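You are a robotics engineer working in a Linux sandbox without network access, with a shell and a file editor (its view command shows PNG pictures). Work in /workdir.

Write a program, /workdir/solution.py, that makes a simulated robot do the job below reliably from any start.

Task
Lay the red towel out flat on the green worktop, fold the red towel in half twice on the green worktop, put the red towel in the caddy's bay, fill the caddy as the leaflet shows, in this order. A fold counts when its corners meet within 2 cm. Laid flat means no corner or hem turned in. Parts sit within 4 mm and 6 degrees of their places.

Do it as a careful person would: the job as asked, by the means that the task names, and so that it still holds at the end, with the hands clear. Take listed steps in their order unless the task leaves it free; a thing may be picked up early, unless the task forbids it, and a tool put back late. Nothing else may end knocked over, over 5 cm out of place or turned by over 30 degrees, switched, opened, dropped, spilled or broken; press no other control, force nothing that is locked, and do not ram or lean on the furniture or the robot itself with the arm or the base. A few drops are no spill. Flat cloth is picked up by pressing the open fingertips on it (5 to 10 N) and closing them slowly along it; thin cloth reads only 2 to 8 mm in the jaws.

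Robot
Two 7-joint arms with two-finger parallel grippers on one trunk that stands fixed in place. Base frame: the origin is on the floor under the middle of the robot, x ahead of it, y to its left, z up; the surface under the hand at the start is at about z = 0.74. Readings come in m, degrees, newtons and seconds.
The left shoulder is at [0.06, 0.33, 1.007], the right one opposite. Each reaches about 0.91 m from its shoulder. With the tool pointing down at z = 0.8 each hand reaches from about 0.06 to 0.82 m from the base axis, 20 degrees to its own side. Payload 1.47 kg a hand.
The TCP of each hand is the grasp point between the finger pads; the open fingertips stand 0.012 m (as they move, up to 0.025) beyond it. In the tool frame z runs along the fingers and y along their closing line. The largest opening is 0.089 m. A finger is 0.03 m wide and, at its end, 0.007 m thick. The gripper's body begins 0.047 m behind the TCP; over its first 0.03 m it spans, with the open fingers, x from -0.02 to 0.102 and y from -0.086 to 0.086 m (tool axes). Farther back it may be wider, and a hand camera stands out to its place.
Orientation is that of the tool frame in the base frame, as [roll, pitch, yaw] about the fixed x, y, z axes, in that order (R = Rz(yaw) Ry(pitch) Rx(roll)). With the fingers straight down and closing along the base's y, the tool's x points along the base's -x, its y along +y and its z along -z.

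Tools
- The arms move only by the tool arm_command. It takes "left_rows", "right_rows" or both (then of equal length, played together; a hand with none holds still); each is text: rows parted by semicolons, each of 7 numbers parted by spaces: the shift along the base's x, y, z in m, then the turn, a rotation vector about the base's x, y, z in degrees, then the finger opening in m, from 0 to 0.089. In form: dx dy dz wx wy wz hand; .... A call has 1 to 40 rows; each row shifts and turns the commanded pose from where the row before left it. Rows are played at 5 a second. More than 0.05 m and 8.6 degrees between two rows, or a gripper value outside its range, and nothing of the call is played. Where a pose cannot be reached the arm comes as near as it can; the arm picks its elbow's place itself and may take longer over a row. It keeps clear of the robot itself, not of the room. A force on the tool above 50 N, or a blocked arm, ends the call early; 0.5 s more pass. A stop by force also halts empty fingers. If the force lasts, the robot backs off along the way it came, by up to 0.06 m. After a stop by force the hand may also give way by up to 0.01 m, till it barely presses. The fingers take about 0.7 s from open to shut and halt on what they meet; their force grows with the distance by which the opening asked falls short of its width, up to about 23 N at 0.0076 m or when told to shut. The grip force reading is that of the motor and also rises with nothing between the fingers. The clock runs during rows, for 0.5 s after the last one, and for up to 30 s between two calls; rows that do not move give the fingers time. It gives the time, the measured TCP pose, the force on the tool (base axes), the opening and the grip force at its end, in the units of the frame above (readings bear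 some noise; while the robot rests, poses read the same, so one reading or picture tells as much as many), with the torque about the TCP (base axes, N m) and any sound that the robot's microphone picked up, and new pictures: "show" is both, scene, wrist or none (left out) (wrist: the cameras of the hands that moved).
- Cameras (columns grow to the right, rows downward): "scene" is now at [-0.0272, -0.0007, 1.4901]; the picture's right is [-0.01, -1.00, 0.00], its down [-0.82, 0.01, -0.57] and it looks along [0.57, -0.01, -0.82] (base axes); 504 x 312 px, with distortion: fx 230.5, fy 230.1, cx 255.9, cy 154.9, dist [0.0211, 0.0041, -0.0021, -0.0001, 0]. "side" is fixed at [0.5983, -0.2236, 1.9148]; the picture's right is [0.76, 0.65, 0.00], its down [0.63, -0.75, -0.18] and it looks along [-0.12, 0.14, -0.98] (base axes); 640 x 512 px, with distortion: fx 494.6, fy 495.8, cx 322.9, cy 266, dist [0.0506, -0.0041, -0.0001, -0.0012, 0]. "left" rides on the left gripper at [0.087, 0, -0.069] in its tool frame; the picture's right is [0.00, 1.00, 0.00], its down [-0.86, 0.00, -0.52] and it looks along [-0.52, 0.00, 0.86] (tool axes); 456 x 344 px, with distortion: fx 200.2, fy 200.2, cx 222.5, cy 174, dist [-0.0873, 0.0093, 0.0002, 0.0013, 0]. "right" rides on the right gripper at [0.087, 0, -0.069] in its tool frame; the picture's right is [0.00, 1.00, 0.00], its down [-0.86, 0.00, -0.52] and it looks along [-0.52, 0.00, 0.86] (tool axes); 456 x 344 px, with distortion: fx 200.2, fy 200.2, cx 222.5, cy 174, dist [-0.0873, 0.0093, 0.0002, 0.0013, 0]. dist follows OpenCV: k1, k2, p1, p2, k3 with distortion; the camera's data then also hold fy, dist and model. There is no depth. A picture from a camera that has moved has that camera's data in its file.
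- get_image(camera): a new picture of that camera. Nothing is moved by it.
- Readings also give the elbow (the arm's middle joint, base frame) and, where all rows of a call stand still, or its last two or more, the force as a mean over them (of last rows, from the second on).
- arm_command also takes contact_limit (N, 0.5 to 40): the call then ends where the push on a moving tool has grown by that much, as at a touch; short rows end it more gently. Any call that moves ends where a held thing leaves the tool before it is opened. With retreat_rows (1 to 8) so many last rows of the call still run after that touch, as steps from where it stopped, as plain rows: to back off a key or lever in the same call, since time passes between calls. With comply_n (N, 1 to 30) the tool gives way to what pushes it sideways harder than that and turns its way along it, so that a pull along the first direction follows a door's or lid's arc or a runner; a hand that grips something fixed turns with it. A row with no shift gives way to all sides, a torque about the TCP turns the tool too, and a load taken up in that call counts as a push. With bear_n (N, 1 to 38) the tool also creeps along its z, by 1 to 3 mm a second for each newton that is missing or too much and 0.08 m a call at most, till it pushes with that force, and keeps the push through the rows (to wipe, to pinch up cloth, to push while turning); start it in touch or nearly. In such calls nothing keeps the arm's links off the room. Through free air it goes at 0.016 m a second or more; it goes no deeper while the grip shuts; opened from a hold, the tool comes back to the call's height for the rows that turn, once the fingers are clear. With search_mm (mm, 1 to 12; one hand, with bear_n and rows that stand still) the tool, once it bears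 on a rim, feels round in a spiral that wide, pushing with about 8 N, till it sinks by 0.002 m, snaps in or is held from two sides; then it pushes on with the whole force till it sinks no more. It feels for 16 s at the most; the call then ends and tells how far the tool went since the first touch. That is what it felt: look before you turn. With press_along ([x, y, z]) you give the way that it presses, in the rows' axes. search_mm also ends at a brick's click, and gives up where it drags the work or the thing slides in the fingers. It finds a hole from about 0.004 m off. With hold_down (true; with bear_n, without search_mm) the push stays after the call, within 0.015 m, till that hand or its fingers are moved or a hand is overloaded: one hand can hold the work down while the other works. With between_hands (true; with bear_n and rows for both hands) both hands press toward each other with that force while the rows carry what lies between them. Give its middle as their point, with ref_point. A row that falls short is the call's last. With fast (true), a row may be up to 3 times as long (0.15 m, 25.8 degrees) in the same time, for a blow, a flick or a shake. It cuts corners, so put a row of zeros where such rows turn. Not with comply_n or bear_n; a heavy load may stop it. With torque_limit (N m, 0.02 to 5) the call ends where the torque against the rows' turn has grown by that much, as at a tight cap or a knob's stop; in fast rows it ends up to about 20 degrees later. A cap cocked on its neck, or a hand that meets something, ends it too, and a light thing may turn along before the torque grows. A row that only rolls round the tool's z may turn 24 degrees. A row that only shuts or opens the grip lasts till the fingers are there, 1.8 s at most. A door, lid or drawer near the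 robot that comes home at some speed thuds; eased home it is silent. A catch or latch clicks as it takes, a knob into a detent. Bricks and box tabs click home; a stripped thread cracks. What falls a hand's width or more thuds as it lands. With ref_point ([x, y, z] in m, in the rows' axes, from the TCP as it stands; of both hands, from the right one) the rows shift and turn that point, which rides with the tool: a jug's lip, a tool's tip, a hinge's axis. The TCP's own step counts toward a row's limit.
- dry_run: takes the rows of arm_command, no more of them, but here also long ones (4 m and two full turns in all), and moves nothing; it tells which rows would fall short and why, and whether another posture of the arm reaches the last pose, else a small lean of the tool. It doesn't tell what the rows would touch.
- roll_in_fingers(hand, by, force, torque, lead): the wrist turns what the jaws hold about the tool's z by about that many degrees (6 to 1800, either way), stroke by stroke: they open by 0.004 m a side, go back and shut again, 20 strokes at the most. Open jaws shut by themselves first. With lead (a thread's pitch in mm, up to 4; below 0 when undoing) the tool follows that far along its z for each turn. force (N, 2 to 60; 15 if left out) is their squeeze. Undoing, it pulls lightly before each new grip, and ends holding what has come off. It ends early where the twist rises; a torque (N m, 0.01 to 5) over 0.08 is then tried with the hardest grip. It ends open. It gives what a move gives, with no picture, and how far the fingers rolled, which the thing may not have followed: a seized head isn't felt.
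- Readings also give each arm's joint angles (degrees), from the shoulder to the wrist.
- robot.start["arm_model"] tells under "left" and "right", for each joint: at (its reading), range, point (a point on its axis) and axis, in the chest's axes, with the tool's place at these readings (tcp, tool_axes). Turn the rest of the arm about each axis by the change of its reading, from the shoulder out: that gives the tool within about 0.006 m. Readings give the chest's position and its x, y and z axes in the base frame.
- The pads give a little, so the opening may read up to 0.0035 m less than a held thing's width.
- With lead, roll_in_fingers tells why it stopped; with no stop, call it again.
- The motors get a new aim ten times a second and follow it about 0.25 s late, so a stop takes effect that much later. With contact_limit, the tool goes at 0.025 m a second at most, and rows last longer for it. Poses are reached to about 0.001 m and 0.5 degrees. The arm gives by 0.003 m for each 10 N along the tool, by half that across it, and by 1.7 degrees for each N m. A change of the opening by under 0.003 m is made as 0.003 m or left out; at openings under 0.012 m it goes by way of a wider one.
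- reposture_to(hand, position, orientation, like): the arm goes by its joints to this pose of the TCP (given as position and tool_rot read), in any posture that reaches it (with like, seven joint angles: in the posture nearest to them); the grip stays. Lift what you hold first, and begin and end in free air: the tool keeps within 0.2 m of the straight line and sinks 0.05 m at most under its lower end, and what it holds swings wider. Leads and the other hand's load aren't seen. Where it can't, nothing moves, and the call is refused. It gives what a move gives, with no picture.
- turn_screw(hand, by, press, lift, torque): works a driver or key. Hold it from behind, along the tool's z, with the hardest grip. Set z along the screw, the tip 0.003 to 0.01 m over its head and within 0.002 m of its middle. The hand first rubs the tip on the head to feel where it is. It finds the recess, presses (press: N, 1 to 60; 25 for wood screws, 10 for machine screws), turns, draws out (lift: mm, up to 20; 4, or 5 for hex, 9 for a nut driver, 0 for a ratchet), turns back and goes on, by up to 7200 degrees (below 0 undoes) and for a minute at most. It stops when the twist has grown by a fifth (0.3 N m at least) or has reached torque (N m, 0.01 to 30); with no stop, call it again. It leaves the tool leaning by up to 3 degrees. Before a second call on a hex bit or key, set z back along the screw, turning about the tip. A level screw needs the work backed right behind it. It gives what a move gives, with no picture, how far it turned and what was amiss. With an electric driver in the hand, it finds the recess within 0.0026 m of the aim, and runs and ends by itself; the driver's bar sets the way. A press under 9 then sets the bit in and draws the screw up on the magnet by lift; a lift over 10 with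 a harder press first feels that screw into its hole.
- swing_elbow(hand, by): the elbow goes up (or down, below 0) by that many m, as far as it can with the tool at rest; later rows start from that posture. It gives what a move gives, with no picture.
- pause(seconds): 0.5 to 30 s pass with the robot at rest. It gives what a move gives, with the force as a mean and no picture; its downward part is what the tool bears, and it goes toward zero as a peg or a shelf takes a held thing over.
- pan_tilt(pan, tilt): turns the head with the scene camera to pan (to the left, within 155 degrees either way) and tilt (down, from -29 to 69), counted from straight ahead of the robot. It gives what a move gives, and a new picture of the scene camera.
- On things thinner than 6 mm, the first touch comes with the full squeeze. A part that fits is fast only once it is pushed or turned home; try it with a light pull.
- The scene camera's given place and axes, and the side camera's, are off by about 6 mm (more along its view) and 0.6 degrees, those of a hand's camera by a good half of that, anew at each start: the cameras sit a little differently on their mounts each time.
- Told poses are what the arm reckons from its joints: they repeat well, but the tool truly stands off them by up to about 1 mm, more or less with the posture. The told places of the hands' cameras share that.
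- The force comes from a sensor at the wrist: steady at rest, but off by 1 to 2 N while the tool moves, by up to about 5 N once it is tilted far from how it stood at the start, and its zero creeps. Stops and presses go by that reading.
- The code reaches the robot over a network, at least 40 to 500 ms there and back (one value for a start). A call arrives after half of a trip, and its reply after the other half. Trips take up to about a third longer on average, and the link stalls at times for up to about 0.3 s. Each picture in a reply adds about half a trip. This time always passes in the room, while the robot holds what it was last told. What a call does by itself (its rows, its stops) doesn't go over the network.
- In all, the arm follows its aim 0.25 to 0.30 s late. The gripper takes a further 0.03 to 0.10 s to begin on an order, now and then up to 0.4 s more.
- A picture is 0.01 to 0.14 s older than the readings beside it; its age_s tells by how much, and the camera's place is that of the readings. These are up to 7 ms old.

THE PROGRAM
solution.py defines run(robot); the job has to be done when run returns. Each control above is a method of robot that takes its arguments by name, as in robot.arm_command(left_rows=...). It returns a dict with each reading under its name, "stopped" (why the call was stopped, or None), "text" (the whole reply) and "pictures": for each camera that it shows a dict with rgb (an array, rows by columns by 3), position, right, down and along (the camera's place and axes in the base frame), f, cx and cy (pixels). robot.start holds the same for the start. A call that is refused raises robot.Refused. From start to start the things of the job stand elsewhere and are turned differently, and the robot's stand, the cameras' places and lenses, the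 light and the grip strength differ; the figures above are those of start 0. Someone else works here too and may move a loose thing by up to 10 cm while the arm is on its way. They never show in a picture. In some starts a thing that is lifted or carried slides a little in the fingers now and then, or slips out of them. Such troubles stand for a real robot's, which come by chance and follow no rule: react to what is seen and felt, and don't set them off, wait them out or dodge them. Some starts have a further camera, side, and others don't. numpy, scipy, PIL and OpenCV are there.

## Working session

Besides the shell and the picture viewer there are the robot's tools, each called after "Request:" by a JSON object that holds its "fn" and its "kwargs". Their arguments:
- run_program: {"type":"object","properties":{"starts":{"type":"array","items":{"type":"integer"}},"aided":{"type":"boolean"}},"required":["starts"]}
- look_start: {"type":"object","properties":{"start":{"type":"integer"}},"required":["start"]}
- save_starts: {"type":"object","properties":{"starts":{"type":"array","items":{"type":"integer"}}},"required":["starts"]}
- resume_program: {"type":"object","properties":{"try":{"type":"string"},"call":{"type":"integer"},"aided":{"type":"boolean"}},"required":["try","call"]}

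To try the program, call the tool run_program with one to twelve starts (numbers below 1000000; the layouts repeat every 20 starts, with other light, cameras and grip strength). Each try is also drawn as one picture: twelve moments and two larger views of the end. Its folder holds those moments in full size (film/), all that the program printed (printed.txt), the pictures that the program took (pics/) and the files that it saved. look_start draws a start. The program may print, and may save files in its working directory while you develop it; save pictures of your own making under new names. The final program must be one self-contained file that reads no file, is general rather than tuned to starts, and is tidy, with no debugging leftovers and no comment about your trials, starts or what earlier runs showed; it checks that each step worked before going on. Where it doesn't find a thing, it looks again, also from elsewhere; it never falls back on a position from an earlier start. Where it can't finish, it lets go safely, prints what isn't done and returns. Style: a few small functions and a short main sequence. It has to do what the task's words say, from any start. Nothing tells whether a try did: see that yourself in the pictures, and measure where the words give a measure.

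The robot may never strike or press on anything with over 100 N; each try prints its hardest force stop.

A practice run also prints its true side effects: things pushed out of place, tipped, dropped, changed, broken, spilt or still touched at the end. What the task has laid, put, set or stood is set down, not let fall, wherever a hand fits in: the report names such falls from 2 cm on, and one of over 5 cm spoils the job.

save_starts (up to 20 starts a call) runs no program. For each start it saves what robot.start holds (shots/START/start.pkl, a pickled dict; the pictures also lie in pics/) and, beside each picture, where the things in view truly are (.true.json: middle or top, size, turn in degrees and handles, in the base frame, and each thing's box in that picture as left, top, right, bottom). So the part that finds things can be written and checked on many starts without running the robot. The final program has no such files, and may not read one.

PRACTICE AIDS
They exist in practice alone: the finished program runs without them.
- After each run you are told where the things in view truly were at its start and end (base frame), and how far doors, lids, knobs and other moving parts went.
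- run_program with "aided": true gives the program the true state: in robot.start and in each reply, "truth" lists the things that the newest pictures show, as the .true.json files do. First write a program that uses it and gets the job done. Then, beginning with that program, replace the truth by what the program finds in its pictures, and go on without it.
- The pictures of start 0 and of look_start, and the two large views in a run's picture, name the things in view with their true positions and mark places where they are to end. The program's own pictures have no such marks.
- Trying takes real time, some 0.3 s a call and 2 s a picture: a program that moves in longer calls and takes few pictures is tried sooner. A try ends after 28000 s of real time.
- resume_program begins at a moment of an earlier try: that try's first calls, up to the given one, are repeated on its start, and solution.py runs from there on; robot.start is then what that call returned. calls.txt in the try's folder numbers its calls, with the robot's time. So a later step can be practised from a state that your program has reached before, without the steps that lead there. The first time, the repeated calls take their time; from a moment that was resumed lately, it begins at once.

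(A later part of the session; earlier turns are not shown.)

```bash
cd /workdir && cat src/b_view.py src/c_room.py src/f_cloth.py
```

```text
# ---------------------------------------------------------------- pictures

MOUNT = np.array([0.0868, 0.0, -0.07])
CAMERA_AXES = np.array([[0, 1, 0], [-0.856, 0, -0.517], [-0.517, 0, 0.856]])


class View:
    """A hand camera's picture, with colours told against the worktop's green."""

    def __init__(self, picture, shift, opening):
        self.picture = picture
        self.tool_axes = CAMERA_AXES.T @ np.array([picture["right"], picture["down"], picture["along"]])
        self.eye = picture["position"] + shift @ self.tool_axes
        rgb = cv2.GaussianBlur(picture["rgb"].astype(np.float32), (0, 0), 0.7) + 3
        tones = np.log(np.dstack([rgb[..., 0] / rgb[..., 1], rgb[..., 2] / rgb[..., 1], rgb.mean(-1)]))
        green = (abs(tones[..., 0] + tones[..., 1] + 0.38) < 0.13) & (abs(tones[..., 1] + 0.26) < 0.18) & (tones[..., 2] > 3.5)
        worktop = np.median(tones[green], axis=0) if green.sum() > 500 else np.array([-0.1, -0.26, 4.8], np.float32)
        self.tones = tones - worktop
        self.clear = np.ones(green.shape, np.uint8)
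        self.clear[199:] = 0
        if opening > 0.085:
            self.clear[:300, 165:280] = 1

    def pixels(self, points):
        p = self.picture
        rays = np.asarray(points, float) - self.eye
        depth = np.maximum(rays @ p["along"], 1e-6)
        x, y = rays @ p["right"] / depth, rays @ p["down"] / depth
        k1, k2, p1, p2, k3 = p["dist"]
        r2 = np.minimum(x * x + y * y, 4)
        radial = 1 + r2 * (k1 + r2 * (k2 + r2 * k3))
        columns = p["f"] * (x * radial + 2 * p1 * x * y + p2 * (r2 + 2 * x * x)) + p["cx"]
        rows = p["fy"] * (y * radial + p1 * (r2 + 2 * y * y) + 2 * p2 * x * y) + p["cy"]
        return np.array([rows, columns])



class Plan:
    """A view redrawn as a map of a level plane; what the camera does not see is NaN."""

    def __init__(self, view, low, high, z=TABLE, step=0.001):
        self.low, self.z, self.step, self.eye = np.array(low), z, step, view.eye
        self.xy = grid(low, high, step)
        rows, columns = view.pixels(np.dstack([self.xy, np.full(self.xy.shape[:2], z)])).astype(np.float32)
        tones = cv2.remap(view.tones, columns, rows, cv2.INTER_LINEAR)
        self.seen = cv2.remap(view.clear, columns, rows, cv2.INTER_NEAREST) > 0
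        tones[~self.seen] = np.nan
        self.red, self.blue, self.light = np.moveaxis(tones, -1, 0)

    def cells(self, xy):
        return (np.asarray(xy) - self.low) / self.step

    def sample(self, layer, xy):
        return ndimage.map_coordinates(layer, np.moveaxis(self.cells(xy), -1, 0), order=1, cval=np.nan, output=float)

    def shadow(self, points):
        """Where points in space are seen on the plane."""
        return self.eye[:2] + (points[:, :2] - self.eye[:2]) * (self.eye[2] - self.z) / (self.eye[2] - points[:, 2:])


def grid(low, high, step):
    return np.stack(np.meshgrid(np.arange(low[0], high[0], step), np.arange(low[1], high[1], step), indexing="ij"), -1)


def circle(radius, count=24):
    return radius * unit(np.linspace(0, 360, count, endpoint=False)).T


def box(half_x, half_y):
    return np.array([[1, 1], [-1, 1], [-1, -1], [1, -1], [1, 1]]) * [half_x, half_y]


def ramp(values, zero, one):
    return np.clip((values - zero) / (one - zero), 0, 1)


def blobs(mask, least):
    """The connected parts of a mask that have at least so many cells, the largest first."""
    labels, _ = ndimage.label(mask)
    sizes = np.bincount(labels.ravel())[1:]
    return [labels == index + 1 for index in np.argsort(-sizes) if sizes[index] >= least]


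def outline(corners, count):
    return np.concatenate([np.linspace(a, b, count + 2)[1:-1] for a, b in zip(corners, corners[1:])])


def climb(score, start, steps):
    """The parameters near the start that give the highest score."""
    simplex = np.vstack([np.zeros(len(start)), np.eye(len(start))])
    found = optimize.minimize(lambda v: -score(start + v * steps), simplex[0], method="Nelder-Mead",
                              options={"initial_simplex": simplex, "xatol": 0.02, "fatol": 1e-3})
    return start + found.x * steps


def finger_edges(opening, margin):
    """Points round the silhouette of both open fingertips, in the tool frame."""
    front, back, tip = 0.016 + margin, 0.0132 + margin, 0.0097 + margin
    inner, outer = opening / 2 - margin, opening / 2 + 0.0075 + margin
    edge = outline(np.array([[front, outer, -0.004], [front, outer, tip], [front, inner, tip],
                             [-back, inner, tip], [-back, inner, -0.008]]), 8)
    return np.vstack([edge, edge * [1, -1, 1]])


def camera_shift(view, opening):
    """How far the camera sits from its told place, from where it sees the fingertips, and how clearly it does."""
    def contrast(shift, margin):
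        inside, outside = (view.pixels(view.eye + (finger_edges(opening, m) - MOUNT - shift) @ view.tool_axes)
                           for m in (-margin, margin))
        return np.mean(ndimage.map_coordinates(shade, outside, order=1) - ndimage.map_coordinates(shade, inside, order=1))

    shade = np.exp(view.tones[..., 2])
    shift = np.zeros(3)
    for margin in (0.005, 0.002, 0.0007):
        shift = climb(lambda s: contrast(s, margin), shift, margin)
    return shift, contrast(shift, 0.002)


# ---------------------------------------------------------------- worktop and caddy

Room = namedtuple("Room", "front right left leaflet_foot leaflet_left")
RIM, HOLE_FLOOR = TABLE + 0.034, TABLE + 0.006
CADDY_HALF = np.array([0.137, 0.142])
RACK_EDGE = 0.062
BAY = np.array([-0.034, 0.0])
HOLES = np.array([[0.0992, 0.1037], [0.0992, 0.0327], [0.0992, -0.0374], [0.0992, -0.1037]])
HOLE_RADII = (0.0242, 0.0242, 0.0195, 0.0195)


def find_room(views):
    """The worktop's front and ends and the leaflet's foot, from the green in views of both halves."""
    plans = [Plan(view, (0.1, -0.95), (1.0, 0.95), step=0.004) for view in views]
    green = np.any([ndimage.gaussian_filter(np.nan_to_num(abs(p.red) + abs(p.blue), nan=1), 1) < 0.14 for p in plans], axis=0)
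    green = np.any(blobs(ndimage.binary_opening(green, iterations=2), 400) or [green], axis=0)
    x, y = plans[0].xy[:, 0, 0], plans[0].xy[0, :, 1]
    across = green.sum(0) > 25
    if across.sum() < 150:
        raise Failed("the worktop was not found")
    right, left = y[across][[0, -1]]
    front = np.percentile(x[green.argmax(0)][across], 10)
    foot = np.percentile(x[-1 - green[::-1].argmax(0)][across & (abs(y - right - 0.26) < 0.07)], 85)
    beside_leaflet = green[abs(x - foot - 0.025) < 0.015].any(0) & (y > right + 0.35)
    return Room(front, right, left, foot, y[beside_leaflet.argmax()])


def on_caddy(caddy, points):
    """Base-frame places of points given in the frame of the caddy, which is [x, y, yaw]."""
    return caddy[:2] + turned(points, caddy[2])


def caddy_template(yaw, step):
    """Weights that are positive on the caddy's rack and rim, negative in its holes and round it."""
    cells = turned(grid((-0.22, -0.22), (0.22 + step / 2,) * 2, step), -yaw)
    outside = (abs(cells) - CADDY_HALF).max(-1)
    holes = np.any([length(cells - hole) < radius for hole, radius in zip(HOLES, HOLE_RADII)], axis=0)
    wood = (outside < 0) & ((outside > -0.007) | (cells[..., 0] > RACK_EDGE))
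    weights = np.where(holes, -2.0, wood * 1.0) - 0.7 * ((outside > 0.003) & (outside < 0.02))
    return np.float32(weights / weights.clip(0).sum())


def step_up(plan, layer, low, high, usual):
    """How much a layer rises from some points to others; one strong rise counts as 1."""
    return np.nansum(np.tanh((plan.sample(layer, high) - plan.sample(layer, low)) / usual))


def hole_contrast(plan, xy, index, margin):
    return step_up(plan, plan.light, xy + circle(HOLE_RADII[index] - margin), xy + circle(HOLE_RADII[index] + margin), 0.6)


def caddy_contrast(plan, caddy, margin, empty):
    """How well the caddy's outer edge and its empty holes lie on edges in the plan."""
    outside, inside = (on_caddy(caddy, outline(box(*CADDY_HALF + m), 16)) for m in (margin, -margin))
    holes = on_caddy(caddy, HOLES)
    return 0.5 * step_up(plan, plan.red, outside, inside, 0.3) + sum(hole_contrast(plan, holes[i], i, margin) for i in empty)


def find_caddy(view, room, empty=range(4)):
    """The caddy's place, or None."""
    coarse = Plan(view, (room.front - 0.15, room.right), (room.front + 0.5, room.right + 1.0), RIM, 0.004)
    wood = (abs(coarse.red - 0.39) < 0.14) & (abs(coarse.blue + 0.12) < 0.15) & (coarse.light > -0.5)
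    wood = np.float32(wood & (coarse.xy[..., 0] > room.front - 0.03))
    matches = np.array([cv2.matchTemplate(wood, caddy_template(yaw, 0.004), cv2.TM_CCORR) for yaw in range(0, 360, 4)])
    turn, *cell = np.unravel_index(matches.argmax(), matches.shape)
    log('caddy match', matches.max())  #DEV
    if matches.max() < 0.3:
        return None
    caddy = np.array([*(coarse.low + 0.22 + np.array(cell) * 0.004), 4.0 * turn])
    fine = Plan(view, caddy[:2] - 0.22, caddy[:2] + 0.22, RIM)
    for margin in (0.004, 0.0015):
        caddy = climb(lambda c: caddy_contrast(fine, c, margin, empty), caddy, np.array([1, 1, 300]) * margin)
    return caddy


# ---------------------------------------------------------------- seeing the towel

TOWEL_LENGTH, TOWEL_WIDTH, STRIPE_PITCH = 0.45, 0.30, 0.05
Tip = namedtuple("Tip", "xy inward angle blunt bent")


class Cloth:
    """The towel's outline on the worktop, as a view shows it, with a point each millimetre."""

    def __init__(self, view, scene):
        room = scene.room
        self.plan = plan = Plan(view, (room.front - 0.06, free_from(scene) - 0.2), (room.front + 0.57, room.left), TABLE + 0.002)
        off_caddy = (abs(turned(plan.xy - scene.caddy[:2], -scene.caddy[2])) > CADDY_HALF + 0.012).any(-1)
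        off_leaflet = (plan.xy[..., 0] < room.leaflet_foot - 0.015) | (plan.xy[..., 1] > room.leaflet_left + 0.03)
        red = (plan.red > 0.27) & ndimage.binary_dilation(plan.red > 0.55, iterations=9)
        red &= off_caddy & off_leaflet & (plan.xy[..., 0] > room.front + 0.004)
        patches = blobs(ndimage.binary_opening(ndimage.binary_closing(red, iterations=2), iterations=2), 1500)
        if not patches:
            raise Failed("the towel was not found")
        self.mask = ndimage.binary_fill_holes(patches[0])
        self.middle, self.area = plan.xy[self.mask].mean(0), self.mask.sum() * plan.step ** 2
        cells = max(cv2.findContours(np.uint8(self.mask), cv2.RETR_EXTERNAL, cv2.CHAIN_APPROX_NONE)[0], key=len)[:, 0, ::-1]
        self.edge = evenly(ndimage.gaussian_filter1d(plan.low + cells * plan.step, 1.5, axis=0, mode="wrap"))
        self.visible = plan.sample(ndimage.binary_erosion(plan.seen, iterations=5) * 1.0, self.edge) > 0.5

    def tips(self):
        """The pointed places of the outline."""
        before, after = (np.roll(self.edge, k, axis=0) - self.edge for k in (25, -25))
        opening = (bearing(before.T) - bearing(after.T)) % 360
        sharpest = (opening == ndimage.minimum_filter1d(opening, 45, mode="wrap")) & (opening < 140)
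        in_view = ndimage.minimum_filter1d(self.visible, 51, mode="wrap")
        return [self.tip_at(index) for index in np.flatnonzero(sharpest & in_view)]

    def tip_at(self, index):
        sides = [self.edge.take(index + way * np.arange(8, 45), axis=0, mode="wrap") for way in (-1, 1)]
        middles = [side.mean(0) for side in sides]
        ways = [np.linalg.svd(side - m)[2][0] for side, m in zip(sides, middles)]
        ways = [way * np.sign(way @ (m - self.edge[index])) for way, m in zip(ways, middles)]
        bent = max(np.std((side - m) @ turned(way, 90)) for side, m, way in zip(sides, middles, ways))
        meeting = middles[0] + ways[0] * np.linalg.lstsq(np.array([ways[0], -ways[1]]).T, middles[1] - middles[0], rcond=None)[0][0]
        near = self.edge.take(index + np.arange(-20, 21), axis=0, mode="wrap")
        angle = (bearing(ways[0]) - bearing(ways[1])) % 360
        inward = bearing(ways[1]) + angle / 2
        return Tip(near[(near @ unit(inward)).argmin()], inward, angle, length(near - meeting).min(), bent)

    def frame(self, heading):
        """The bearing, near this one, of a side of the rectangle round the outline, and the outline along and across it."""
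        heading += wrap(cv2.minAreaRect(np.float32(self.edge * 1000))[2] - heading, 90)
        return heading, turned(self.edge - self.middle, -heading)

    def thread(self, heading):
        """A map of the distance along the weave in about this direction, read from the stripes that cross it."""
        plain = (self.plan.xy - self.middle) @ unit(heading)
        inner = ndimage.binary_erosion(self.mask, iterations=3) & self.plan.seen
        wave = np.where(inner, self.plan.red - self.plan.red[inner].mean(), 0) * np.exp(-2j * np.pi * plain / STRIPE_PITCH)
        wave = ndimage.gaussian_filter(wave, 22)
        return plain + np.angle(wave / wave[inner].mean()) * STRIPE_PITCH / (2 * np.pi)

    def sides(self, heading):
        """For the outline's two sides that face against and along a heading: their points and their places on the weave."""
        heading, local = self.frame(heading)
        low, high = local.min(0), local.max(0)
        between = (local[:, 1] > low[1] + 0.035) & (local[:, 1] < high[1] - 0.035)
        sides = [self.edge[between & (way * local[:, 0] > 0)] for way in (-1, 1)]
        thread = self.thread(heading)
        return sides, [self.plan.sample(thread, side) for side in sides], thread

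    def halving_line(self, heading, insets, bias):
        """The ends, so far inside the outline, of the thread in about this direction that halves the cloth."""
        _, ends, thread = self.sides(heading + 90)
        half = np.mean([np.median(end) for end in ends]) + bias
        heading = self.frame(heading)[0]
        inside = [side + way * inset * unit(heading) for side, way, inset in zip(self.sides(heading)[0], (1, -1), insets)]
        return np.array([side[np.argsort(abs(self.plan.sample(thread, side) - half))[:15]].mean(0) for side in inside])


def evenly(loop):
    """A closed line with its points a millimetre apart."""
    loop = np.vstack([loop, loop[:1]])
    along = np.append(0, np.cumsum(length(np.diff(loop, axis=0))))
    return np.stack([np.interp(np.arange(0, along[-1], 0.001), along, values) for values in loop.T], -1)
```

```bash
cd /workdir && cat src/d_items.py src/h_fill.py; cat dev/pv.py dev/lg.sh
```

```text
# ---------------------------------------------------------------- finding the condiments

def worktop_nearby(plan, layer):
    """What a layer reads on the bare worktop round each cell."""
    bare = (abs(plan.red) < 0.09) & (abs(plan.red + plan.blue) < 0.13) & (plan.light > -0.6)
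    return ndimage.uniform_filter(np.where(bare, layer, 0), 70) / (ndimage.uniform_filter(bare * 1.0, 70) + 1e-3)


def is_red(plan):
    return ramp(plan.red, 0.35, 0.85)


def is_yellow(plan):
    return ramp(-plan.blue, 0.15, 0.6) * ramp(plan.red, 0.7, 0.5)


def is_black(plan):
    return ramp(worktop_nearby(plan, plan.light) - plan.light, 0.2, 0.6) * ramp(plan.red, 0.35, 0.2)


def is_silvery(plan):
    pale = plan.red + plan.blue
    return ramp(pale, worktop_nearby(plan, pale) + 0.04, 0.2) * ramp(plan.red, 0.28, 0.2) * ramp(plan.light, -0.7, -0.4)


# A part is a colour test and a convex profile of (height, radius) pairs; grip is the TCP's height over the foot.
Item = namedtuple("Item", "name radius height grip parts")
BOTTLE = [(0.001, 0.018), (0.005, 0.0235), (0.099, 0.0235), (0.131, 0.0173)]
NOZZLE = [(0.131, 0.007), (0.156, 0.002)]
POT = [(0.001, 0.0185), (0.058, 0.0185)]
CAP = [(0.068, 0.019), (0.083, 0.013)]
LEAFLET_ORDER = (
    Item("ketchup bottle", 0.0235, 0.156, 0.114, [(is_red, NOZZLE), (is_red, BOTTLE)]),
    Item("mustard bottle", 0.0235, 0.156, 0.114, [(is_yellow, NOZZLE), (is_yellow, BOTTLE)]),
    Item("salt pot", 0.019, 0.083, 0.068, [(is_silvery, CAP), (is_silvery, POT)]),
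    Item("pepper pot", 0.019, 0.083, 0.068, [(is_silvery, CAP), (is_black, POT)]),
)
Place = namedtuple("Place", "foot axis")


def surface(profile, place):
    """Points on the rings of a profile that is set on a place."""
    first = np.cross(place.axis, [1, 0, 0] if abs(place.axis[2]) > 0.5 else UP)
    frame = np.array([first, np.cross(place.axis, first)]) / length(first)
    return np.vstack([place.foot + height * place.axis + circle(radius) @ frame for height, radius in profile])


def ground_under(caddy, xy, radius=0.0):
    """Height of what a thing of this radius rests on: the worktop, the towel in the bay, the rack or a hole's floor."""
    local = turned(xy - caddy[:2], -caddy[2])
    if (abs(local) > CADDY_HALF).any():
        return TABLE
    if local[0] < RACK_EDGE:
        return HOLE_FLOOR + 0.004
    in_hole = (length(HOLES - local) < 0.006) & (np.array(HOLE_RADII) > radius)
    return HOLE_FLOOR if radius and in_hole.any() else RIM


def item_colours(plan, room, caddy, item):
    """For each part, +1 where its colour shows, -1 where another does, and 0 where that tells nothing."""
    x, y = np.moveaxis(plan.xy, -1, 0)
    beyond = (x < room.front + 0.01) | (x > room.leaflet_foot - 0.012) | (y < room.right + 0.012)
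    over_caddy = (abs(turned(plan.xy - caddy[:2], -caddy[2])) < CADDY_HALF + 0.02).all(-1)
    doubtful = {is_red: over_caddy & (plan.red < 1.15), is_yellow: False, is_silvery: beyond, is_black: beyond}
    colours = [(np.nan_to_num(2 * test(plan) - 1), doubtful[test]) for test, _ in item.parts]
    return [np.where(doubt, np.minimum(colour, 0), colour) for colour, doubt in colours]


def silhouette_match(plan, colours, item, place):
    """For each part, the sum of its colour over its silhouette, and the silhouette's area."""
    hulls = [plan.cells(plan.shadow(surface(profile, place))) for _, profile in item.parts]
    low = np.maximum(np.vstack(hulls).min(0).astype(int) - 2, 0)
    window = tuple(slice(a, max(a, b)) for a, b in zip(low, np.vstack(hulls).max(0).astype(int) + 3))
    covered = np.zeros(plan.seen[window].shape)
    sums = np.zeros((len(hulls), 2))
    for index, hull in enumerate(hulls if covered.size else []):
        mask = np.zeros(covered.shape, np.uint8)
        cv2.fillConvexPoly(mask, cv2.convexHull(np.int32((hull - low)[:, ::-1] * 16)), 255, cv2.LINE_AA, 4)
        share = np.maximum(mask / 255 - covered, 0)
        covered += share
        sums[index] = np.sum(share * colours[index][window]), np.sum(share * plan.seen[window])
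    return sums


def item_guesses(plan, colours, item):
    """Rough middles of the item, standing (x, y) and lying (x, y, bearing), from the patches of its colours."""
    patches = ndimage.binary_opening(np.max(colours, axis=0) > 0, iterations=4)
    for patch in [p for p in blobs(patches, 400) if (colours[0][p] > 0).sum() > 150][:5]:
        seen_at = plan.xy[patch].mean(0)
        standing, lying = (seen_at + (plan.eye[:2] - seen_at) * up / (plan.eye[2] - TABLE) for up in (0.55 * item.height, item.radius))
        way = bearing(np.linalg.svd(plan.xy[patch] - seen_at, full_matrices=False)[2][0])
        yield from (standing, np.append(lying, way), np.append(lying, way + 180))


def find_item(views, room, caddy, item, guess=None):
    """The item's place, standing or lying, or None; with a guess it is only sought there."""
    def place_of(v):
        if len(v) == 2:
            return Place(np.append(v, ground_under(caddy, v, item.radius)), UP)
        foot = v[:2] - unit(v[2]) * item.height / 2
        return Place(np.append(foot, ground_under(caddy, v[:2]) + item.radius), np.append(unit(v[2]), 0))

    def match(v):
        return sum(silhouette_match(plan, c, item, place_of(v)) for plan, c in zip(plans, colours))

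    def convincing(sums):
        if guess is not None:
            return (sums[:, 0] > 0.4 * sums[:, 1] + 200).any()
        return sums[:, 0].sum() > 0.4 * sums[:, 1].sum() and sums[-1, 0] > 0.15 * sums[-1, 1] + 20

    window = [(room.front - 0.08, room.right - 0.06), (room.leaflet_foot + 0.1, room.leaflet_left + 0.35)]
    plans = [Plan(view, *(window if guess is None else (guess[:2] - 0.16, guess[:2] + 0.16))) for view in views]
    colours = [item_colours(plan, room, caddy, item) for plan in plans]
    guesses = [guess] if guess is not None else [g for plan, c in zip(plans, colours) for g in item_guesses(plan, c, item)]
    fits = [climb(lambda v: match(v)[:, 0].sum() / 1000, g, np.array([0.008, 0.008, 8])[:len(g)]) for g in guesses]
    log('item', item.name, [(v.round(3).tolist(), match(v).round().tolist()) for v in sorted(fits, key=lambda v: -match(v)[:, 0].sum())[:3]])  #DEV
    fits = [v for v in fits if convincing(match(v))]
    return place_of(max(fits, key=lambda v: match(v)[:, 0].sum())) if fits else None


# ---------------------------------------------------------------- filling the caddy

OVER_ITEMS = 0.95


def survey_items(arms, room, index):
    """The caddy and the condiments, looking on from further places until the one that is due is found."""
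    spots = [(0.17, 0.45, 0), (0.2, 0.2, 0), (0.2, 0.33, 90), (0.12, 0.3, 0), (0.22, 0.7, 0)]
    views = []
    for x, y, heading in spots:
        views.append(look_from(arms, RIGHT, (room.front + x, room.right + y), 0.44, heading))
        if len(views) < 2:
            continue
        caddy = locate_caddy(arms, room, views, range(index, 4))
        done = [(item, Place(np.append(hole, HOLE_FLOOR), UP)) for item, hole in zip(LEAFLET_ORDER[:index], on_caddy(caddy, HOLES))]
        loose = [(item, find_item(views[-2:], room, caddy, item)) for item in LEAFLET_ORDER[index:]]
        if loose[0][1]:
            return Scene(room, caddy, done + [pair for pair in loose if pair[1]])
    raise Failed(f"the {LEAFLET_ORDER[index].name} was not found")


def best_grip(scene, item, xy, z, liked):
    """The pose for the fingers round a standing item whose heading leaves the hand the most room."""
    poses = [pose(xy, z + item.grip, heading, 2 * item.radius + 0.022) for heading in range(-180, 190, 10)]
    return max((p for p in poses if wrist_allows(RIGHT, p)),
               key=lambda p: min(clearance(scene, p, but=item), 0.03) - 3e-5 * abs(p[3] - liked))


def aim_at_hole(arms, scene, index, seat):
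    """The seating pose, corrected by a close look at the hole, or None if the hole is not there."""
    travel(arms, RIGHT, changed(seat, z=OVER_ITEMS, opening=OPEN), OVER_ITEMS)
    plan = Plan(arms.look(RIGHT), seat[:2] - 0.06, seat[:2] + 0.06, RIM, 0.0005)
    hole = seat[:2]
    for margin in (0.005, 0.0012):
        hole = climb(lambda xy: hole_contrast(plan, xy, index, margin), hole, margin)
    log('hole', hole, hole - seat[:2], hole_contrast(plan, hole, index, 0.002))  #DEV
    return changed(seat, hole - seat[:2]) if hole_contrast(plan, hole, index, 0.002) > 7 else None


def pick_up(arms, scene, item, grip):
    """Look once more from right above, then take hold; tells whether the item is held."""
    travel(arms, RIGHT, changed(grip, z=grip[2] + 0.1 + 0.156 - item.height, opening=OPEN), OVER_ITEMS)
    place = find_item([arms.look(RIGHT)], scene.room, scene.caddy, item, grip[:2])
    if place is None or length(place.foot[:2] - grip[:2]) > 0.012:
        return False
    grip = changed(grip, place.foot[:2] - grip[:2])
    arms.move({RIGHT: [changed(grip, (0, 0, 0.06))]})
    return close_on(arms, item, grip)


def close_on(arms, item, grip):
    arms.move({RIGHT: [grip]}, step=0.01, contact_limit=6)
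    if arms.at(RIGHT)[2] > grip[2] + 0.006:
        return False
    arms.move({RIGHT: [changed(arms.at(RIGHT), opening=0)]}, rest=1)
    return holds(arms, item)


def holds(arms, item):
    return 1.4 * item.radius < arms.width(RIGHT) < 2 * item.radius + 0.004


def carrying_path(scene, item, start, goal):
    """The shortest way that keeps clear of the other things and over the worktop; a high one if no low one does."""
    def room_along(path):
        poses = np.vstack([np.linspace(a, b, 8) for a, b in zip([start] + path, path)])
        return min(min(clearance(scene, p, item, item), p[0] - scene.room.front - 0.025) for p in poses)

    middle = (start + goal) / 2
    detours = sorted(grid((-0.12, -0.12), (0.13, 0.13), 0.04).reshape(-1, 2), key=length)
    paths = [[changed(middle, d, heading=h), goal] for d in detours for h in (middle[3], goal[3], start[3])]
    least = min(0.008, room_along([start]), clearance(scene, goal, item, item)) - 0.001
    high = [changed(p, z=HOLE_FLOOR + 0.17 + item.grip) for p in (start, goal)] + [goal]
    return next((path for path in paths if room_along(path) > least), high)


def lower_into_hole(arms, item, seat):
    """Lower the held item till it rests, feeling for the hole if it meets the rim; tells whether it is in."""
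    def inside():
        return holds(arms, item) and arms.at(RIGHT)[2] < seat[2] + 0.02

    arms.move({RIGHT: [changed(seat, (0, 0, 0.034))]})
    arms.move({RIGHT: [changed(seat, (0, 0, -0.004))]}, step=0.008, contact_limit=4)
    if holds(arms, item) and not inside():
        arms.play({RIGHT: [[0] * 7] * 3}, bear_n=8, search_mm=5)
    if inside() and arms.at(RIGHT)[2] > seat[2] + 0.003:
        arms.move({RIGHT: [changed(arms.at(RIGHT), z=seat[2] - 0.002)]}, step=0.008, contact_limit=8)
    return inside()


def let_go(arms, item):
    here = changed(arms.at(RIGHT), opening=2 * item.radius + 0.022)
    arms.move({RIGHT: [here]}, rest=2)
    arms.move({RIGHT: [changed(here, -0.07 * attitude(here).apply(UP))]}, step=0.025)


def set_down(arms, item, p):
    """Put the held item on what lies under a pose."""
    if not arms.move({RIGHT: [changed(p, (0, 0, 0.025))]}, step=0.02):
        arms.move({RIGHT: [changed(p, (0, 0, -0.008))]}, step=0.008, contact_limit=3)
    let_go(arms, item)


def move_to_hole(arms, scene, index):
    """One go at taking a standing item to its hole; tells whether it was set in."""
    item, place = scene.places[index]
    seat = best_grip(scene, item, on_caddy(scene.caddy, HOLES[index]), HOLE_FLOOR, 110)
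    seat = aim_at_hole(arms, scene, index, seat)
    if seat is None or not pick_up(arms, scene, item, best_grip(scene, item, place.foot, place.foot[2], seat[3])):
        let_go(arms, item)
        return False
    taken, seat = arms.at(RIGHT), changed(seat, opening=0)
    start, goal = (changed(p, z=RIM + 0.012 + item.grip) for p in (taken, seat))
    path = carrying_path(scene, item, start, goal)
    log('path', np.array(path)[:, :4].round(3).tolist())  #DEV
    arms.move({RIGHT: [start] + path}, step=0.02)
    seated = holds(arms, item) and lower_into_hole(arms, item, seat)
    if seated or not holds(arms, item):
        let_go(arms, item)
    else:
        arms.move({RIGHT: path[::-1] + [start]}, step=0.02)
        set_down(arms, item, taken)
    return seated


def stand_up(arms, scene, index):
    """Take a lying item by its middle, tip it upright and set it on the free part of the worktop."""
    item, place = scene.places[index]
    way = place.axis[:2]
    heading = azimuth(RIGHT, place.foot) + np.clip(wrap(bearing(way) - azimuth(RIGHT, place.foot)), -168, 168)
    grips = [(pose(place.foot[:2] + way * (up + 0.008), place.foot[2] + 0.008, heading, 2 * item.radius + 0.02, -way * lean), up, lean)
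             for lean in (28, 18) for up in item.height * np.array([0.5, 0.4, 0.6])]
    grip, up, lean = max(grips, key=lambda g: min(clearance(scene, g[0], but=item), 0.015))
    log('stand_up', grip, clearance(scene, grip, but=item))  #DEV
    if clearance(scene, grip, but=item) < -0.01:
        raise Failed(f"the {item.name} lies where the hand does not fit")
    travel(arms, RIGHT, changed(grip, (0, 0, 0.05)), 1.0)
    if not close_on(arms, item, grip):
        return let_go(arms, item)
    spot = np.array([max(scene.room.front + 0.16, 0.44), free_from(scene) + 0.07])
    facing = azimuth(RIGHT, spot)
    upright = pose(spot, TABLE + up + 0.008, facing, 0, unit(facing) * (90 - lean))
    lifted = changed(grip, z=1.0, opening=0)
    over = pose(spot, 1.0, facing, 0, -unit(facing) * lean)
    arms.move({RIGHT: [lifted, changed(over, lean=(0, 0)), changed(over, z=0.88, lean=(0, 0)), changed(upright, z=0.88)]}, step=0.03)
    set_down(arms, item, upright) if holds(arms, item) else let_go(arms, item)


def is_seated(scene, index):
    item, place = scene.places[index]
    return place.axis[2] > 0.5 and length(place.foot[:2] - on_caddy(scene.caddy, HOLES[index])) < 0.006


def fill_hole(arms, room, index):
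    for _ in range(8):
        scene = survey_items(arms, room, index)
        item, place = scene.places[index]
        log('fill', item.name, place, arms.things.get(item.name, {}).get('centre'), scene.caddy)  #DEV
        if place.axis[2] < 0.5:
            stand_up(arms, scene, index)
        elif is_seated(scene, index) or move_to_hole(arms, scene, index):
            return
    raise Failed(f"the {item.name} did not go into its hole")
# pv.py run cols scale hx hy key[@n] starts : plan views of the look that precedes a log line starting with key
exec(open('dev/t12.py').read().split("if __name__=='__main__':\n    ims")[0])
run,cols,sc,hx,hy=int(sys.argv[1]),int(sys.argv[2]),float(sys.argv[3]),float(sys.argv[4]),float(sys.argv[5]); ims=[]
for spec in sys.argv[6:]:
    key,ss=spec.split(':'); key,_,nth=key.partition('@')
    for s in ss.split(','):
        scn=scene_of(run,s); hits=[]; last=None
        for l in open(f'runs/{run:03d}_start{s}/log.txt'):
            m=re.match(r'#(\d+) look',l)
            if m: last=int(m[1])
            if l.startswith(key) and last: hits.append((last,l))
        if key[0].isdigit(): hits=[(int(k),'') for k in key.split('+')]
        if nth: hits=[hits[int(n)] for n in nth.split('+') if -len(hits)<=int(n)<len(hits)]
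        for c,l in hits:
            v=ld(run,s,c); cl=Cloth(v,scn); t=v.d['truth'].get('red towel',{})
            mid=(cl.edge.min(0)+cl.edge.max(0))/2
            im=draw(cl,v,t.get('own_corners'),(hx,hy),sc,mid)
            cv2.putText(im,f'{s}:{c} '+re.sub(r'(\.\d{3})\d+',r'\1',l.strip())[:14],(3,14),0,0.45,(0,255,255),1); ims.append(im)
tile(ims,cols)
sed -E 's/ j\[[^]]*\]//g; s/ F\[[^]]*\]//g; s/np.float64//g; s/array//g; s/([0-9]\.[0-9]{3})[0-9]+/\1/g; s/ +/ /g; s/\[ /[/g; s/ \]/]/g; s/([^0-9])0\./\1./g; s/ \([0-9.]*\)//; s/t=([0-9]*)\.[0-9]*/t\1/; s/stopped in row/STOP/; s/Tip.xy=//; s/, /,/g' "$@" | cut -c1-${W:-150}
```

Request:
{"fn": "run_program", "kwargs": {"starts": [0,1,4,5,9,12,240,21,24,25,29,32], "aided": true}}

```text
start 0: the program ran to its end; ended at 334 s after 121 calls; force stops 0; side effects: none; picture: runs/022_start0/film.png
truly, at the start (base frame, m): red towel middle [0.486, 0.391, 0.755], its own corners [[0.424, 0.437, 0.741], [0.395, 0.29, 0.742], [0.565, 0.272, 0.741], [0.647, 0.469, 0.741]], 37% lying open; green worktop top [0.56, 0.0, 0.74], turned 90.0 degrees; caddy's bay top [0.453, -0.216, 0.746], turned -96.0 degrees; barbecue caddy middle [0.45, -0.25, 0.757], turned -96.0 degrees; ketchup bottle middle [0.454, -0.467, 0.818], turned -83.0 degrees; mustard bottle middle [0.458, -0.546, 0.818], turned -80.0 degrees; salt pot middle [0.379, -0.552, 0.781], turned 153.0 degrees; pepper pot middle [0.361, -0.473, 0.781], turned -17.0 degrees; leaflet middle [0.729, -0.312, 0.873], turned -90.0 degrees
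truly, at the end (base frame, m): red towel middle [0.395, 0.224, 0.749], its own corners [[0.562, 0.065, 0.741], [0.322, 0.055, 0.741], [0.331, 0.378, 0.745], [0.448, 0.26, 0.76]], 40% lying open; green worktop top [0.56, 0.0, 0.74], turned 90.0 degrees; caddy's bay top [0.453, -0.216, 0.746], turned -96.0 degrees; barbecue caddy middle [0.45, -0.25, 0.757], turned -96.0 degrees; ketchup bottle middle [0.454, -0.467, 0.818], turned -83.0 degrees; mustard bottle middle [0.458, -0.546, 0.818], turned -80.0 degrees; salt pot middle [0.379, -0.552, 0.781], turned 153.0 degrees; pepper pot middle [0.361, -0.473, 0.781], turned -17.0 degrees
the towel did not come to lie flat

start 1: the program ran to its end; ended at 314 s after 119 calls; force stops 0; side effects: none; picture: runs/022_start1/film.png
truly, at the start (base frame, m): red towel middle [0.628, 0.329, 0.759], its own corners [[0.579, 0.387, 0.741], [0.555, 0.257, 0.746], [0.681, 0.203, 0.741], [0.742, 0.36, 0.741]], 29% lying open; green worktop top [0.66, -0.05, 0.74], turned 90.0 degrees; caddy's bay top [0.537, -0.288, 0.746], turned -91.0 degrees; barbecue caddy middle [0.537, -0.322, 0.757], turned -91.0 degrees; ketchup bottle middle [0.461, -0.665, 0.818], turned 3.0 degrees; mustard bottle middle [0.409, -0.532, 0.818], turned -59.0 degrees; salt pot middle [0.645, -0.568, 0.781], turned 0.0 degrees; pepper pot middle [0.558, -0.551, 0.781], turned 126.0 degrees
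truly, at the end (base frame, m): red towel middle [0.553, 0.165, 0.744], its own corners [[0.477, -0.05, 0.741], [0.688, -0.039, 0.741], [0.684, 0.354, 0.752], [0.411, 0.363, 0.741]], 88% lying open; green worktop top [0.66, -0.05, 0.74], turned 90.0 degrees; caddy's bay top [0.537, -0.288, 0.746], turned -91.0 degrees; barbecue caddy middle [0.537, -0.322, 0.757], turned -91.0 degrees; ketchup bottle middle [0.461, -0.665, 0.818], turned 3.0 degrees; mustard bottle middle [0.409, -0.532, 0.818], turned -59.0 degrees; salt pot middle [0.645, -0.568, 0.781], turned 0.0 degrees; pepper pot middle [0.558, -0.551, 0.781], turned 126.0 degrees
the towel did not come to lie flat

start 4: the program ran to its end; ended at 296 s after 118 calls; force stops 0; side effects: none; picture: runs/022_start4/film.png
truly, at the start (base frame, m): red towel middle [0.388, 0.388, 0.757], its own corners [[0.362, 0.458, 0.741], [0.262, 0.346, 0.741], [0.398, 0.252, 0.741], [0.566, 0.396, 0.741]], 37% lying open; green worktop top [0.46, 0.0, 0.74], turned 90.0 degrees; caddy's bay top [0.352, -0.199, 0.746], turned -82.0 degrees; barbecue caddy middle [0.357, -0.233, 0.757], turned -82.0 degrees; ketchup bottle middle [0.325, -0.621, 0.818], turned 20.0 degrees; mustard bottle middle [0.445, -0.474, 0.818], turned 52.0 degrees; salt pot middle [0.445, -0.58, 0.781], turned 120.0 degrees; pepper pot middle [0.325, -0.516, 0.781], turned -9.0 degrees; leaflet middle [0.634, -0.34, 0.873], turned -90.0 degrees
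truly, at the end (base frame, m): red towel middle [0.376, 0.24, 0.747], its own corners [[0.325, 0.022, 0.741], [0.541, 0.062, 0.742], [0.398, 0.358, 0.742], [0.281, 0.434, 0.741]], 65% lying open; green worktop top [0.46, 0.0, 0.74], turned 90.0 degrees; caddy's bay top [0.352, -0.199, 0.746], turned -82.0 degrees; barbecue caddy middle [0.357, -0.233, 0.757], turned -82.0 degrees; ketchup bottle middle [0.325, -0.621, 0.818], turned 20.0 degrees; mustard bottle middle [0.445, -0.474, 0.818], turned 52.0 degrees; salt pot middle [0.445, -0.58, 0.781], turned 120.0 degrees; pepper pot middle [0.325, -0.516, 0.781], turned -9.0 degrees
the towel did not come to lie flat

start 5: the program ran to its end; ended at 305 s after 119 calls; force stops 0; side effects: none; picture: runs/022_start5/film.png
truly, at the start (base frame, m): red towel middle [0.605, 0.319, 0.757], its own corners [[0.588, 0.396, 0.741], [0.486, 0.282, 0.742], [0.6, 0.181, 0.741], [0.759, 0.323, 0.741]], 33% lying open; green worktop top [0.61, -0.05, 0.74], turned 90.0 degrees; caddy's bay top [0.512, -0.293, 0.746], turned -91.0 degrees; barbecue caddy middle [0.511, -0.327, 0.757], turned -91.0 degrees; ketchup bottle middle [0.63, -0.543, 0.818], turned -96.0 degrees; mustard bottle middle [0.473, -0.615, 0.818], turned 59.0 degrees; salt pot middle [0.565, -0.631, 0.781], turned 80.0 degrees; pepper pot middle [0.539, -0.517, 0.781], turned 92.0 degrees; leaflet middle [0.784, -0.39, 0.873], turned -90.0 degrees
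truly, at the end (base frame, m): red towel middle [0.49, 0.164, 0.743], its own corners [[0.369, -0.028, 0.741], [0.61, -0.002, 0.754], [0.622, 0.385, 0.741], [0.366, 0.341, 0.741]], 93% lying open; green worktop top [0.61, -0.05, 0.74], turned 90.0 degrees; caddy's bay top [0.512, -0.293, 0.746], turned -91.0 degrees; barbecue caddy middle [0.511, -0.327, 0.757], turned -91.0 degrees; ketchup bottle middle [0.63, -0.543, 0.818], turned -96.0 degrees; mustard bottle middle [0.473, -0.615, 0.818], turned 59.0 degrees; salt pot middle [0.565, -0.631, 0.781], turned 80.0 degrees; pepper pot middle [0.539, -0.517, 0.781], turned 92.0 degrees
the towel did not come to lie flat

start 9: the program ran to its end; ended at 307 s after 125 calls; force stops 0; side effects: none; picture: runs/022_start9/film.png
truly, at the start (base frame, m): red towel middle [0.417, 0.257, 0.759], its own corners [[0.351, 0.308, 0.741], [0.337, 0.15, 0.741], [0.509, 0.174, 0.741], [0.535, 0.375, 0.741]], 32% lying open; green worktop top [0.46, -0.1, 0.74], turned 90.0 degrees; caddy's bay top [0.345, -0.265, 0.746], turned -87.0 degrees; barbecue caddy middle [0.347, -0.299, 0.757], turned -87.0 degrees; ketchup bottle middle [0.308, -0.537, 0.818], turned 100.0 degrees; mustard bottle middle [0.375, -0.609, 0.818], turned 76.0 degrees; salt pot middle [0.482, -0.538, 0.781], turned 148.0 degrees; pepper pot middle [0.326, -0.692, 0.781], turned 61.0 degrees
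truly, at the end (base frame, m): red towel middle [0.34, 0.141, 0.751], its own corners [[0.475, 0.2, 0.783], [0.261, 0.331, 0.741], [0.226, 0.014, 0.746], [0.432, 0.069, 0.751]], 37% lying open; green worktop top [0.46, -0.1, 0.74], turned 90.0 degrees; caddy's bay top [0.345, -0.265, 0.746], turned -87.0 degrees; barbecue caddy middle [0.347, -0.299, 0.757], turned -87.0 degrees; ketchup bottle middle [0.308, -0.537, 0.818], turned 100.0 degrees; mustard bottle middle [0.375, -0.609, 0.818], turned 76.0 degrees; salt pot middle [0.482, -0.538, 0.781], turned 148.0 degrees; pepper pot middle [0.326, -0.692, 0.781], turned 61.0 degrees
the towel did not come to lie flat

start 12: the program ran to its end; ended at 308 s after 121 calls; force stops 0; side effects: none; picture: runs/022_start12/film.png
truly, at the start (base frame, m): red towel middle [0.523, 0.395, 0.756], its own corners [[0.462, 0.449, 0.741], [0.446, 0.302, 0.741], [0.613, 0.292, 0.741], [0.666, 0.489, 0.741]], 34% lying open; green worktop top [0.56, 0.05, 0.74], turned 90.0 degrees; caddy's bay top [0.456, -0.18, 0.746], turned -93.0 degrees; barbecue caddy middle [0.454, -0.214, 0.757], turned -93.0 degrees; ketchup bottle middle [0.444, -0.554, 0.818], turned -80.0 degrees; mustard bottle middle [0.433, -0.45, 0.818], turned 172.0 degrees; salt pot middle [0.536, -0.424, 0.781], turned -120.0 degrees; pepper pot middle [0.327, -0.501, 0.781], turned -82.0 degrees; leaflet middle [0.73, -0.274, 0.873], turned -90.0 degrees
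truly, at the end (base frame, m): red towel middle [0.552, 0.257, 0.747], its own corners [[0.566, 0.068, 0.775], [0.486, 0.169, 0.744], [0.578, 0.485, 0.741], [0.45, 0.312, 0.741]], 45% lying open; green worktop top [0.56, 0.05, 0.74], turned 90.0 degrees; caddy's bay top [0.456, -0.18, 0.746], turned -93.0 degrees; barbecue caddy middle [0.454, -0.214, 0.757], turned -93.0 degrees; ketchup bottle middle [0.444, -0.554, 0.818], turned -80.0 degrees; mustard bottle middle [0.433, -0.45, 0.818], turned 172.0 degrees; salt pot middle [0.536, -0.424, 0.781], turned -120.0 degrees; pepper pot middle [0.327, -0.501, 0.781], turned -82.0 degrees; leaflet middle [0.73, -0.274, 0.873], turned -90.0 degrees
the towel did not come to lie flat

start 240: the program ran to its end; ended at 363 s after 130 calls; force stops 0; side effects: none; picture: runs/022_start240/film.png
truly, at the start (base frame, m): red towel middle [0.486, 0.391, 0.755], its own corners [[0.424, 0.437, 0.741], [0.395, 0.29, 0.742], [0.565, 0.272, 0.741], [0.647, 0.468, 0.741]], 37% lying open; green worktop top [0.56, 0.0, 0.74], turned 90.0 degrees; caddy's bay top [0.453, -0.216, 0.746], turned -96.0 degrees; barbecue caddy middle [0.449, -0.25, 0.757], turned -96.0 degrees; ketchup bottle middle [0.454, -0.467, 0.818], turned -83.0 degrees; mustard bottle middle [0.457, -0.547, 0.818], turned -80.0 degrees; salt pot middle [0.379, -0.552, 0.781], turned 153.0 degrees; pepper pot middle [0.361, -0.473, 0.781], turned -17.0 degrees; leaflet middle [0.729, -0.312, 0.873], turned -90.0 degrees
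truly, at the end (base frame, m): red towel middle [0.399, 0.258, 0.751], its own corners [[0.481, 0.183, 0.741], [0.317, 0.066, 0.741], [0.32, 0.431, 0.761], [0.543, 0.384, 0.754]], 37% lying open; green worktop top [0.56, 0.0, 0.74], turned 90.0 degrees; caddy's bay top [0.453, -0.216, 0.746], turned -96.0 degrees; barbecue caddy middle [0.449, -0.25, 0.757], turned -96.0 degrees; ketchup bottle middle [0.454, -0.467, 0.818], turned -83.0 degrees; mustard bottle middle [0.457, -0.547, 0.818], turned -80.0 degrees; salt pot middle [0.379, -0.552, 0.781], turned 153.0 degrees; pepper pot middle [0.361, -0.473, 0.781], turned -17.0 degrees
the towel did not come to lie flat

start 21: the program ran to its end; ended at 386 s after 131 calls; force stops 0; side effects: none; picture: runs/022_start21/film.png
truly, at the start (base frame, m): red towel middle [0.628, 0.329, 0.759], its own corners [[0.579, 0.387, 0.741], [0.555, 0.257, 0.746], [0.681, 0.203, 0.741], [0.742, 0.36, 0.741]], 29% lying open; green worktop top [0.66, -0.05, 0.74], turned 90.0 degrees; caddy's bay top [0.537, -0.288, 0.746], turned -91.0 degrees; barbecue caddy middle [0.537, -0.322, 0.757], turned -91.0 degrees; ketchup bottle middle [0.461, -0.665, 0.818], turned 3.0 degrees; mustard bottle middle [0.409, -0.532, 0.818], turned -59.0 degrees; salt pot middle [0.645, -0.568, 0.781], turned 0.0 degrees; pepper pot middle [0.558, -0.551, 0.781], turned 126.0 degrees
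truly, at the end (base frame, m): red towel middle [0.575, 0.128, 0.744], its own corners [[0.451, -0.1, 0.746], [0.662, -0.067, 0.741], [0.712, 0.35, 0.748], [0.451, 0.32, 0.741]], 85% lying open; green worktop top [0.66, -0.05, 0.74], turned 90.0 degrees; caddy's bay top [0.537, -0.288, 0.746], turned -91.0 degrees; barbecue caddy middle [0.537, -0.322, 0.757], turned -91.0 degrees; ketchup bottle middle [0.461, -0.665, 0.818], turned 3.0 degrees; mustard bottle middle [0.409, -0.532, 0.818], turned -59.0 degrees; salt pot middle [0.645, -0.568, 0.781], turned 0.0 degrees; pepper pot middle [0.558, -0.551, 0.781], turned 126.0 degrees; leaflet middle [0.824, -0.397, 0.873], turned -88.0 degrees
the towel did not come to lie flat

start 24: the program ran to its end; ended at 367 s after 136 calls; force stops 0; side effects: none; picture: runs/022_start24/film.png
truly, at the start (base frame, m): red towel middle [0.388, 0.388, 0.757], its own corners [[0.362, 0.458, 0.741], [0.262, 0.346, 0.741], [0.398, 0.252, 0.741], [0.566, 0.396, 0.741]], 37% lying open; green worktop top [0.46, 0.0, 0.74], turned 90.0 degrees; caddy's bay top [0.352, -0.199, 0.746], turned -82.0 degrees; barbecue caddy middle [0.357, -0.233, 0.757], turned -82.0 degrees; ketchup bottle middle [0.325, -0.621, 0.818], turned 20.0 degrees; mustard bottle middle [0.445, -0.474, 0.818], turned 52.0 degrees; salt pot middle [0.445, -0.58, 0.781], turned 120.0 degrees; pepper pot middle [0.325, -0.516, 0.781], turned -9.0 degrees; leaflet middle [0.634, -0.34, 0.873], turned -90.0 degrees
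truly, at the end (base frame, m): red towel middle [0.494, 0.228, 0.744], its own corners [[0.638, 0.028, 0.749], [0.361, 0.017, 0.741], [0.356, 0.448, 0.748], [0.643, 0.423, 0.742]], 90% lying open; green worktop top [0.46, 0.0, 0.74], turned 90.0 degrees; caddy's bay top [0.352, -0.199, 0.746], turned -82.0 degrees; barbecue caddy middle [0.357, -0.233, 0.757], turned -82.0 degrees; ketchup bottle middle [0.325, -0.621, 0.818], turned 20.0 degrees; mustard bottle middle [0.445, -0.474, 0.818], turned 52.0 degrees; salt pot middle [0.445, -0.58, 0.781], turned 120.0 degrees; pepper pot middle [0.325, -0.516, 0.781], turned -9.0 degrees; leaflet middle [0.634, -0.34, 0.873], turned -90.0 degrees
the towel did not come to lie flat

start 25: the program ran to its end; ended at 410 s after 135 calls; force stops 0; side effects: none; picture: runs/022_start25/film.png
truly, at the start (base frame, m): red towel middle [0.605, 0.319, 0.757], its own corners [[0.588, 0.396, 0.741], [0.486, 0.282, 0.742], [0.6, 0.181, 0.741], [0.759, 0.323, 0.741]], 33% lying open; green worktop top [0.61, -0.05, 0.74], turned 90.0 degrees; caddy's bay top [0.512, -0.293, 0.746], turned -91.0 degrees; barbecue caddy middle [0.511, -0.327, 0.757], turned -91.0 degrees; ketchup bottle middle [0.63, -0.543, 0.818], turned -96.0 degrees; mustard bottle middle [0.473, -0.615, 0.818], turned 59.0 degrees; salt pot middle [0.565, -0.631, 0.781], turned 80.0 degrees; pepper pot middle [0.539, -0.517, 0.781], turned 92.0 degrees
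truly, at the end (base frame, m): red towel middle [0.594, 0.115, 0.746], its own corners [[0.476, -0.096, 0.744], [0.67, -0.02, 0.748], [0.651, 0.361, 0.752], [0.634, 0.167, 0.747]], 50% lying open; green worktop top [0.61, -0.05, 0.74], turned 90.0 degrees; caddy's bay top [0.512, -0.293, 0.746], turned -91.0 degrees; barbecue caddy middle [0.511, -0.327, 0.757], turned -91.0 degrees; ketchup bottle middle [0.63, -0.543, 0.818], turned -96.0 degrees; mustard bottle middle [0.473, -0.615, 0.818], turned 59.0 degrees; salt pot middle [0.565, -0.631, 0.781], turned 80.0 degrees; pepper pot middle [0.539, -0.517, 0.781], turned 92.0 degrees; leaflet middle [0.784, -0.39, 0.873], turned -90.0 degrees
the towel did not come to lie flat

start 29: the program ran to its end; ended at 395 s after 132 calls; force stops 0; side effects: none; picture: runs/022_start29/film.png
truly, at the start (base frame, m): red towel middle [0.417, 0.258, 0.759], its own corners [[0.351, 0.309, 0.741], [0.337, 0.15, 0.741], [0.509, 0.174, 0.741], [0.535, 0.375, 0.741]], 32% lying open; green worktop top [0.46, -0.1, 0.74], turned 90.0 degrees; caddy's bay top [0.346, -0.265, 0.746], turned -87.0 degrees; barbecue caddy middle [0.347, -0.299, 0.757], turned -87.0 degrees; ketchup bottle middle [0.308, -0.537, 0.818], turned 100.0 degrees; mustard bottle middle [0.375, -0.609, 0.818], turned 76.0 degrees; salt pot middle [0.482, -0.538, 0.781], turned 148.0 degrees; pepper pot middle [0.326, -0.692, 0.781], turned 61.0 degrees
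truly, at the end (base frame, m): red towel middle [0.42, 0.152, 0.745], its own corners [[0.559, 0.366, 0.741], [0.275, 0.347, 0.747], [0.258, -0.045, 0.752], [0.503, -0.03, 0.751]], 85% lying open; green worktop top [0.46, -0.1, 0.74], turned 90.0 degrees; caddy's bay top [0.346, -0.265, 0.746], turned -87.0 degrees; barbecue caddy middle [0.347, -0.299, 0.757], turned -87.0 degrees; ketchup bottle middle [0.308, -0.537, 0.818], turned 100.0 degrees; mustard bottle middle [0.375, -0.609, 0.818], turned 76.0 degrees; salt pot middle [0.482, -0.538, 0.781], turned 148.0 degrees; pepper pot middle [0.326, -0.692, 0.781], turned 61.0 degrees
the towel did not come to lie flat

start 32: the program ran to its end; ended at 286 s after 101 calls; force stops 0; side effects: none; picture: runs/022_start32/film.png
truly, at the start (base frame, m): red towel middle [0.523, 0.395, 0.756], its own corners [[0.462, 0.449, 0.741], [0.446, 0.302, 0.741], [0.613, 0.292, 0.741], [0.666, 0.489, 0.741]], 34% lying open; green worktop top [0.56, 0.05, 0.74], turned 90.0 degrees; caddy's bay top [0.456, -0.18, 0.746], turned -93.0 degrees; barbecue caddy middle [0.454, -0.214, 0.757], turned -93.0 degrees; ketchup bottle middle [0.444, -0.554, 0.818], turned -80.0 degrees; mustard bottle middle [0.433, -0.45, 0.818], turned 172.0 degrees; salt pot middle [0.536, -0.424, 0.781], turned -120.0 degrees; pepper pot middle [0.327, -0.501, 0.781], turned -82.0 degrees; leaflet middle [0.73, -0.274, 0.873], turned -90.0 degrees
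truly, at the end (base frame, m): red towel middle [0.42, 0.199, 0.745], its own corners [[0.478, 0.088, 0.741], [0.475, 0.086, 0.751], [0.508, 0.107, 0.745], [0.485, 0.098, 0.741]], 28% lying open; green worktop top [0.56, 0.05, 0.74], turned 90.0 degrees; caddy's bay top [0.456, -0.18, 0.746], turned -93.0 degrees; barbecue caddy middle [0.454, -0.214, 0.757], turned -93.0 degrees; ketchup bottle middle [0.444, -0.554, 0.818], turned -80.0 degrees; mustard bottle middle [0.433, -0.45, 0.818], turned 172.0 degrees; salt pot middle [0.536, -0.424, 0.781], turned -120.0 degrees; pepper pot middle [0.327, -0.501, 0.781], turned -82.0 degrees
```

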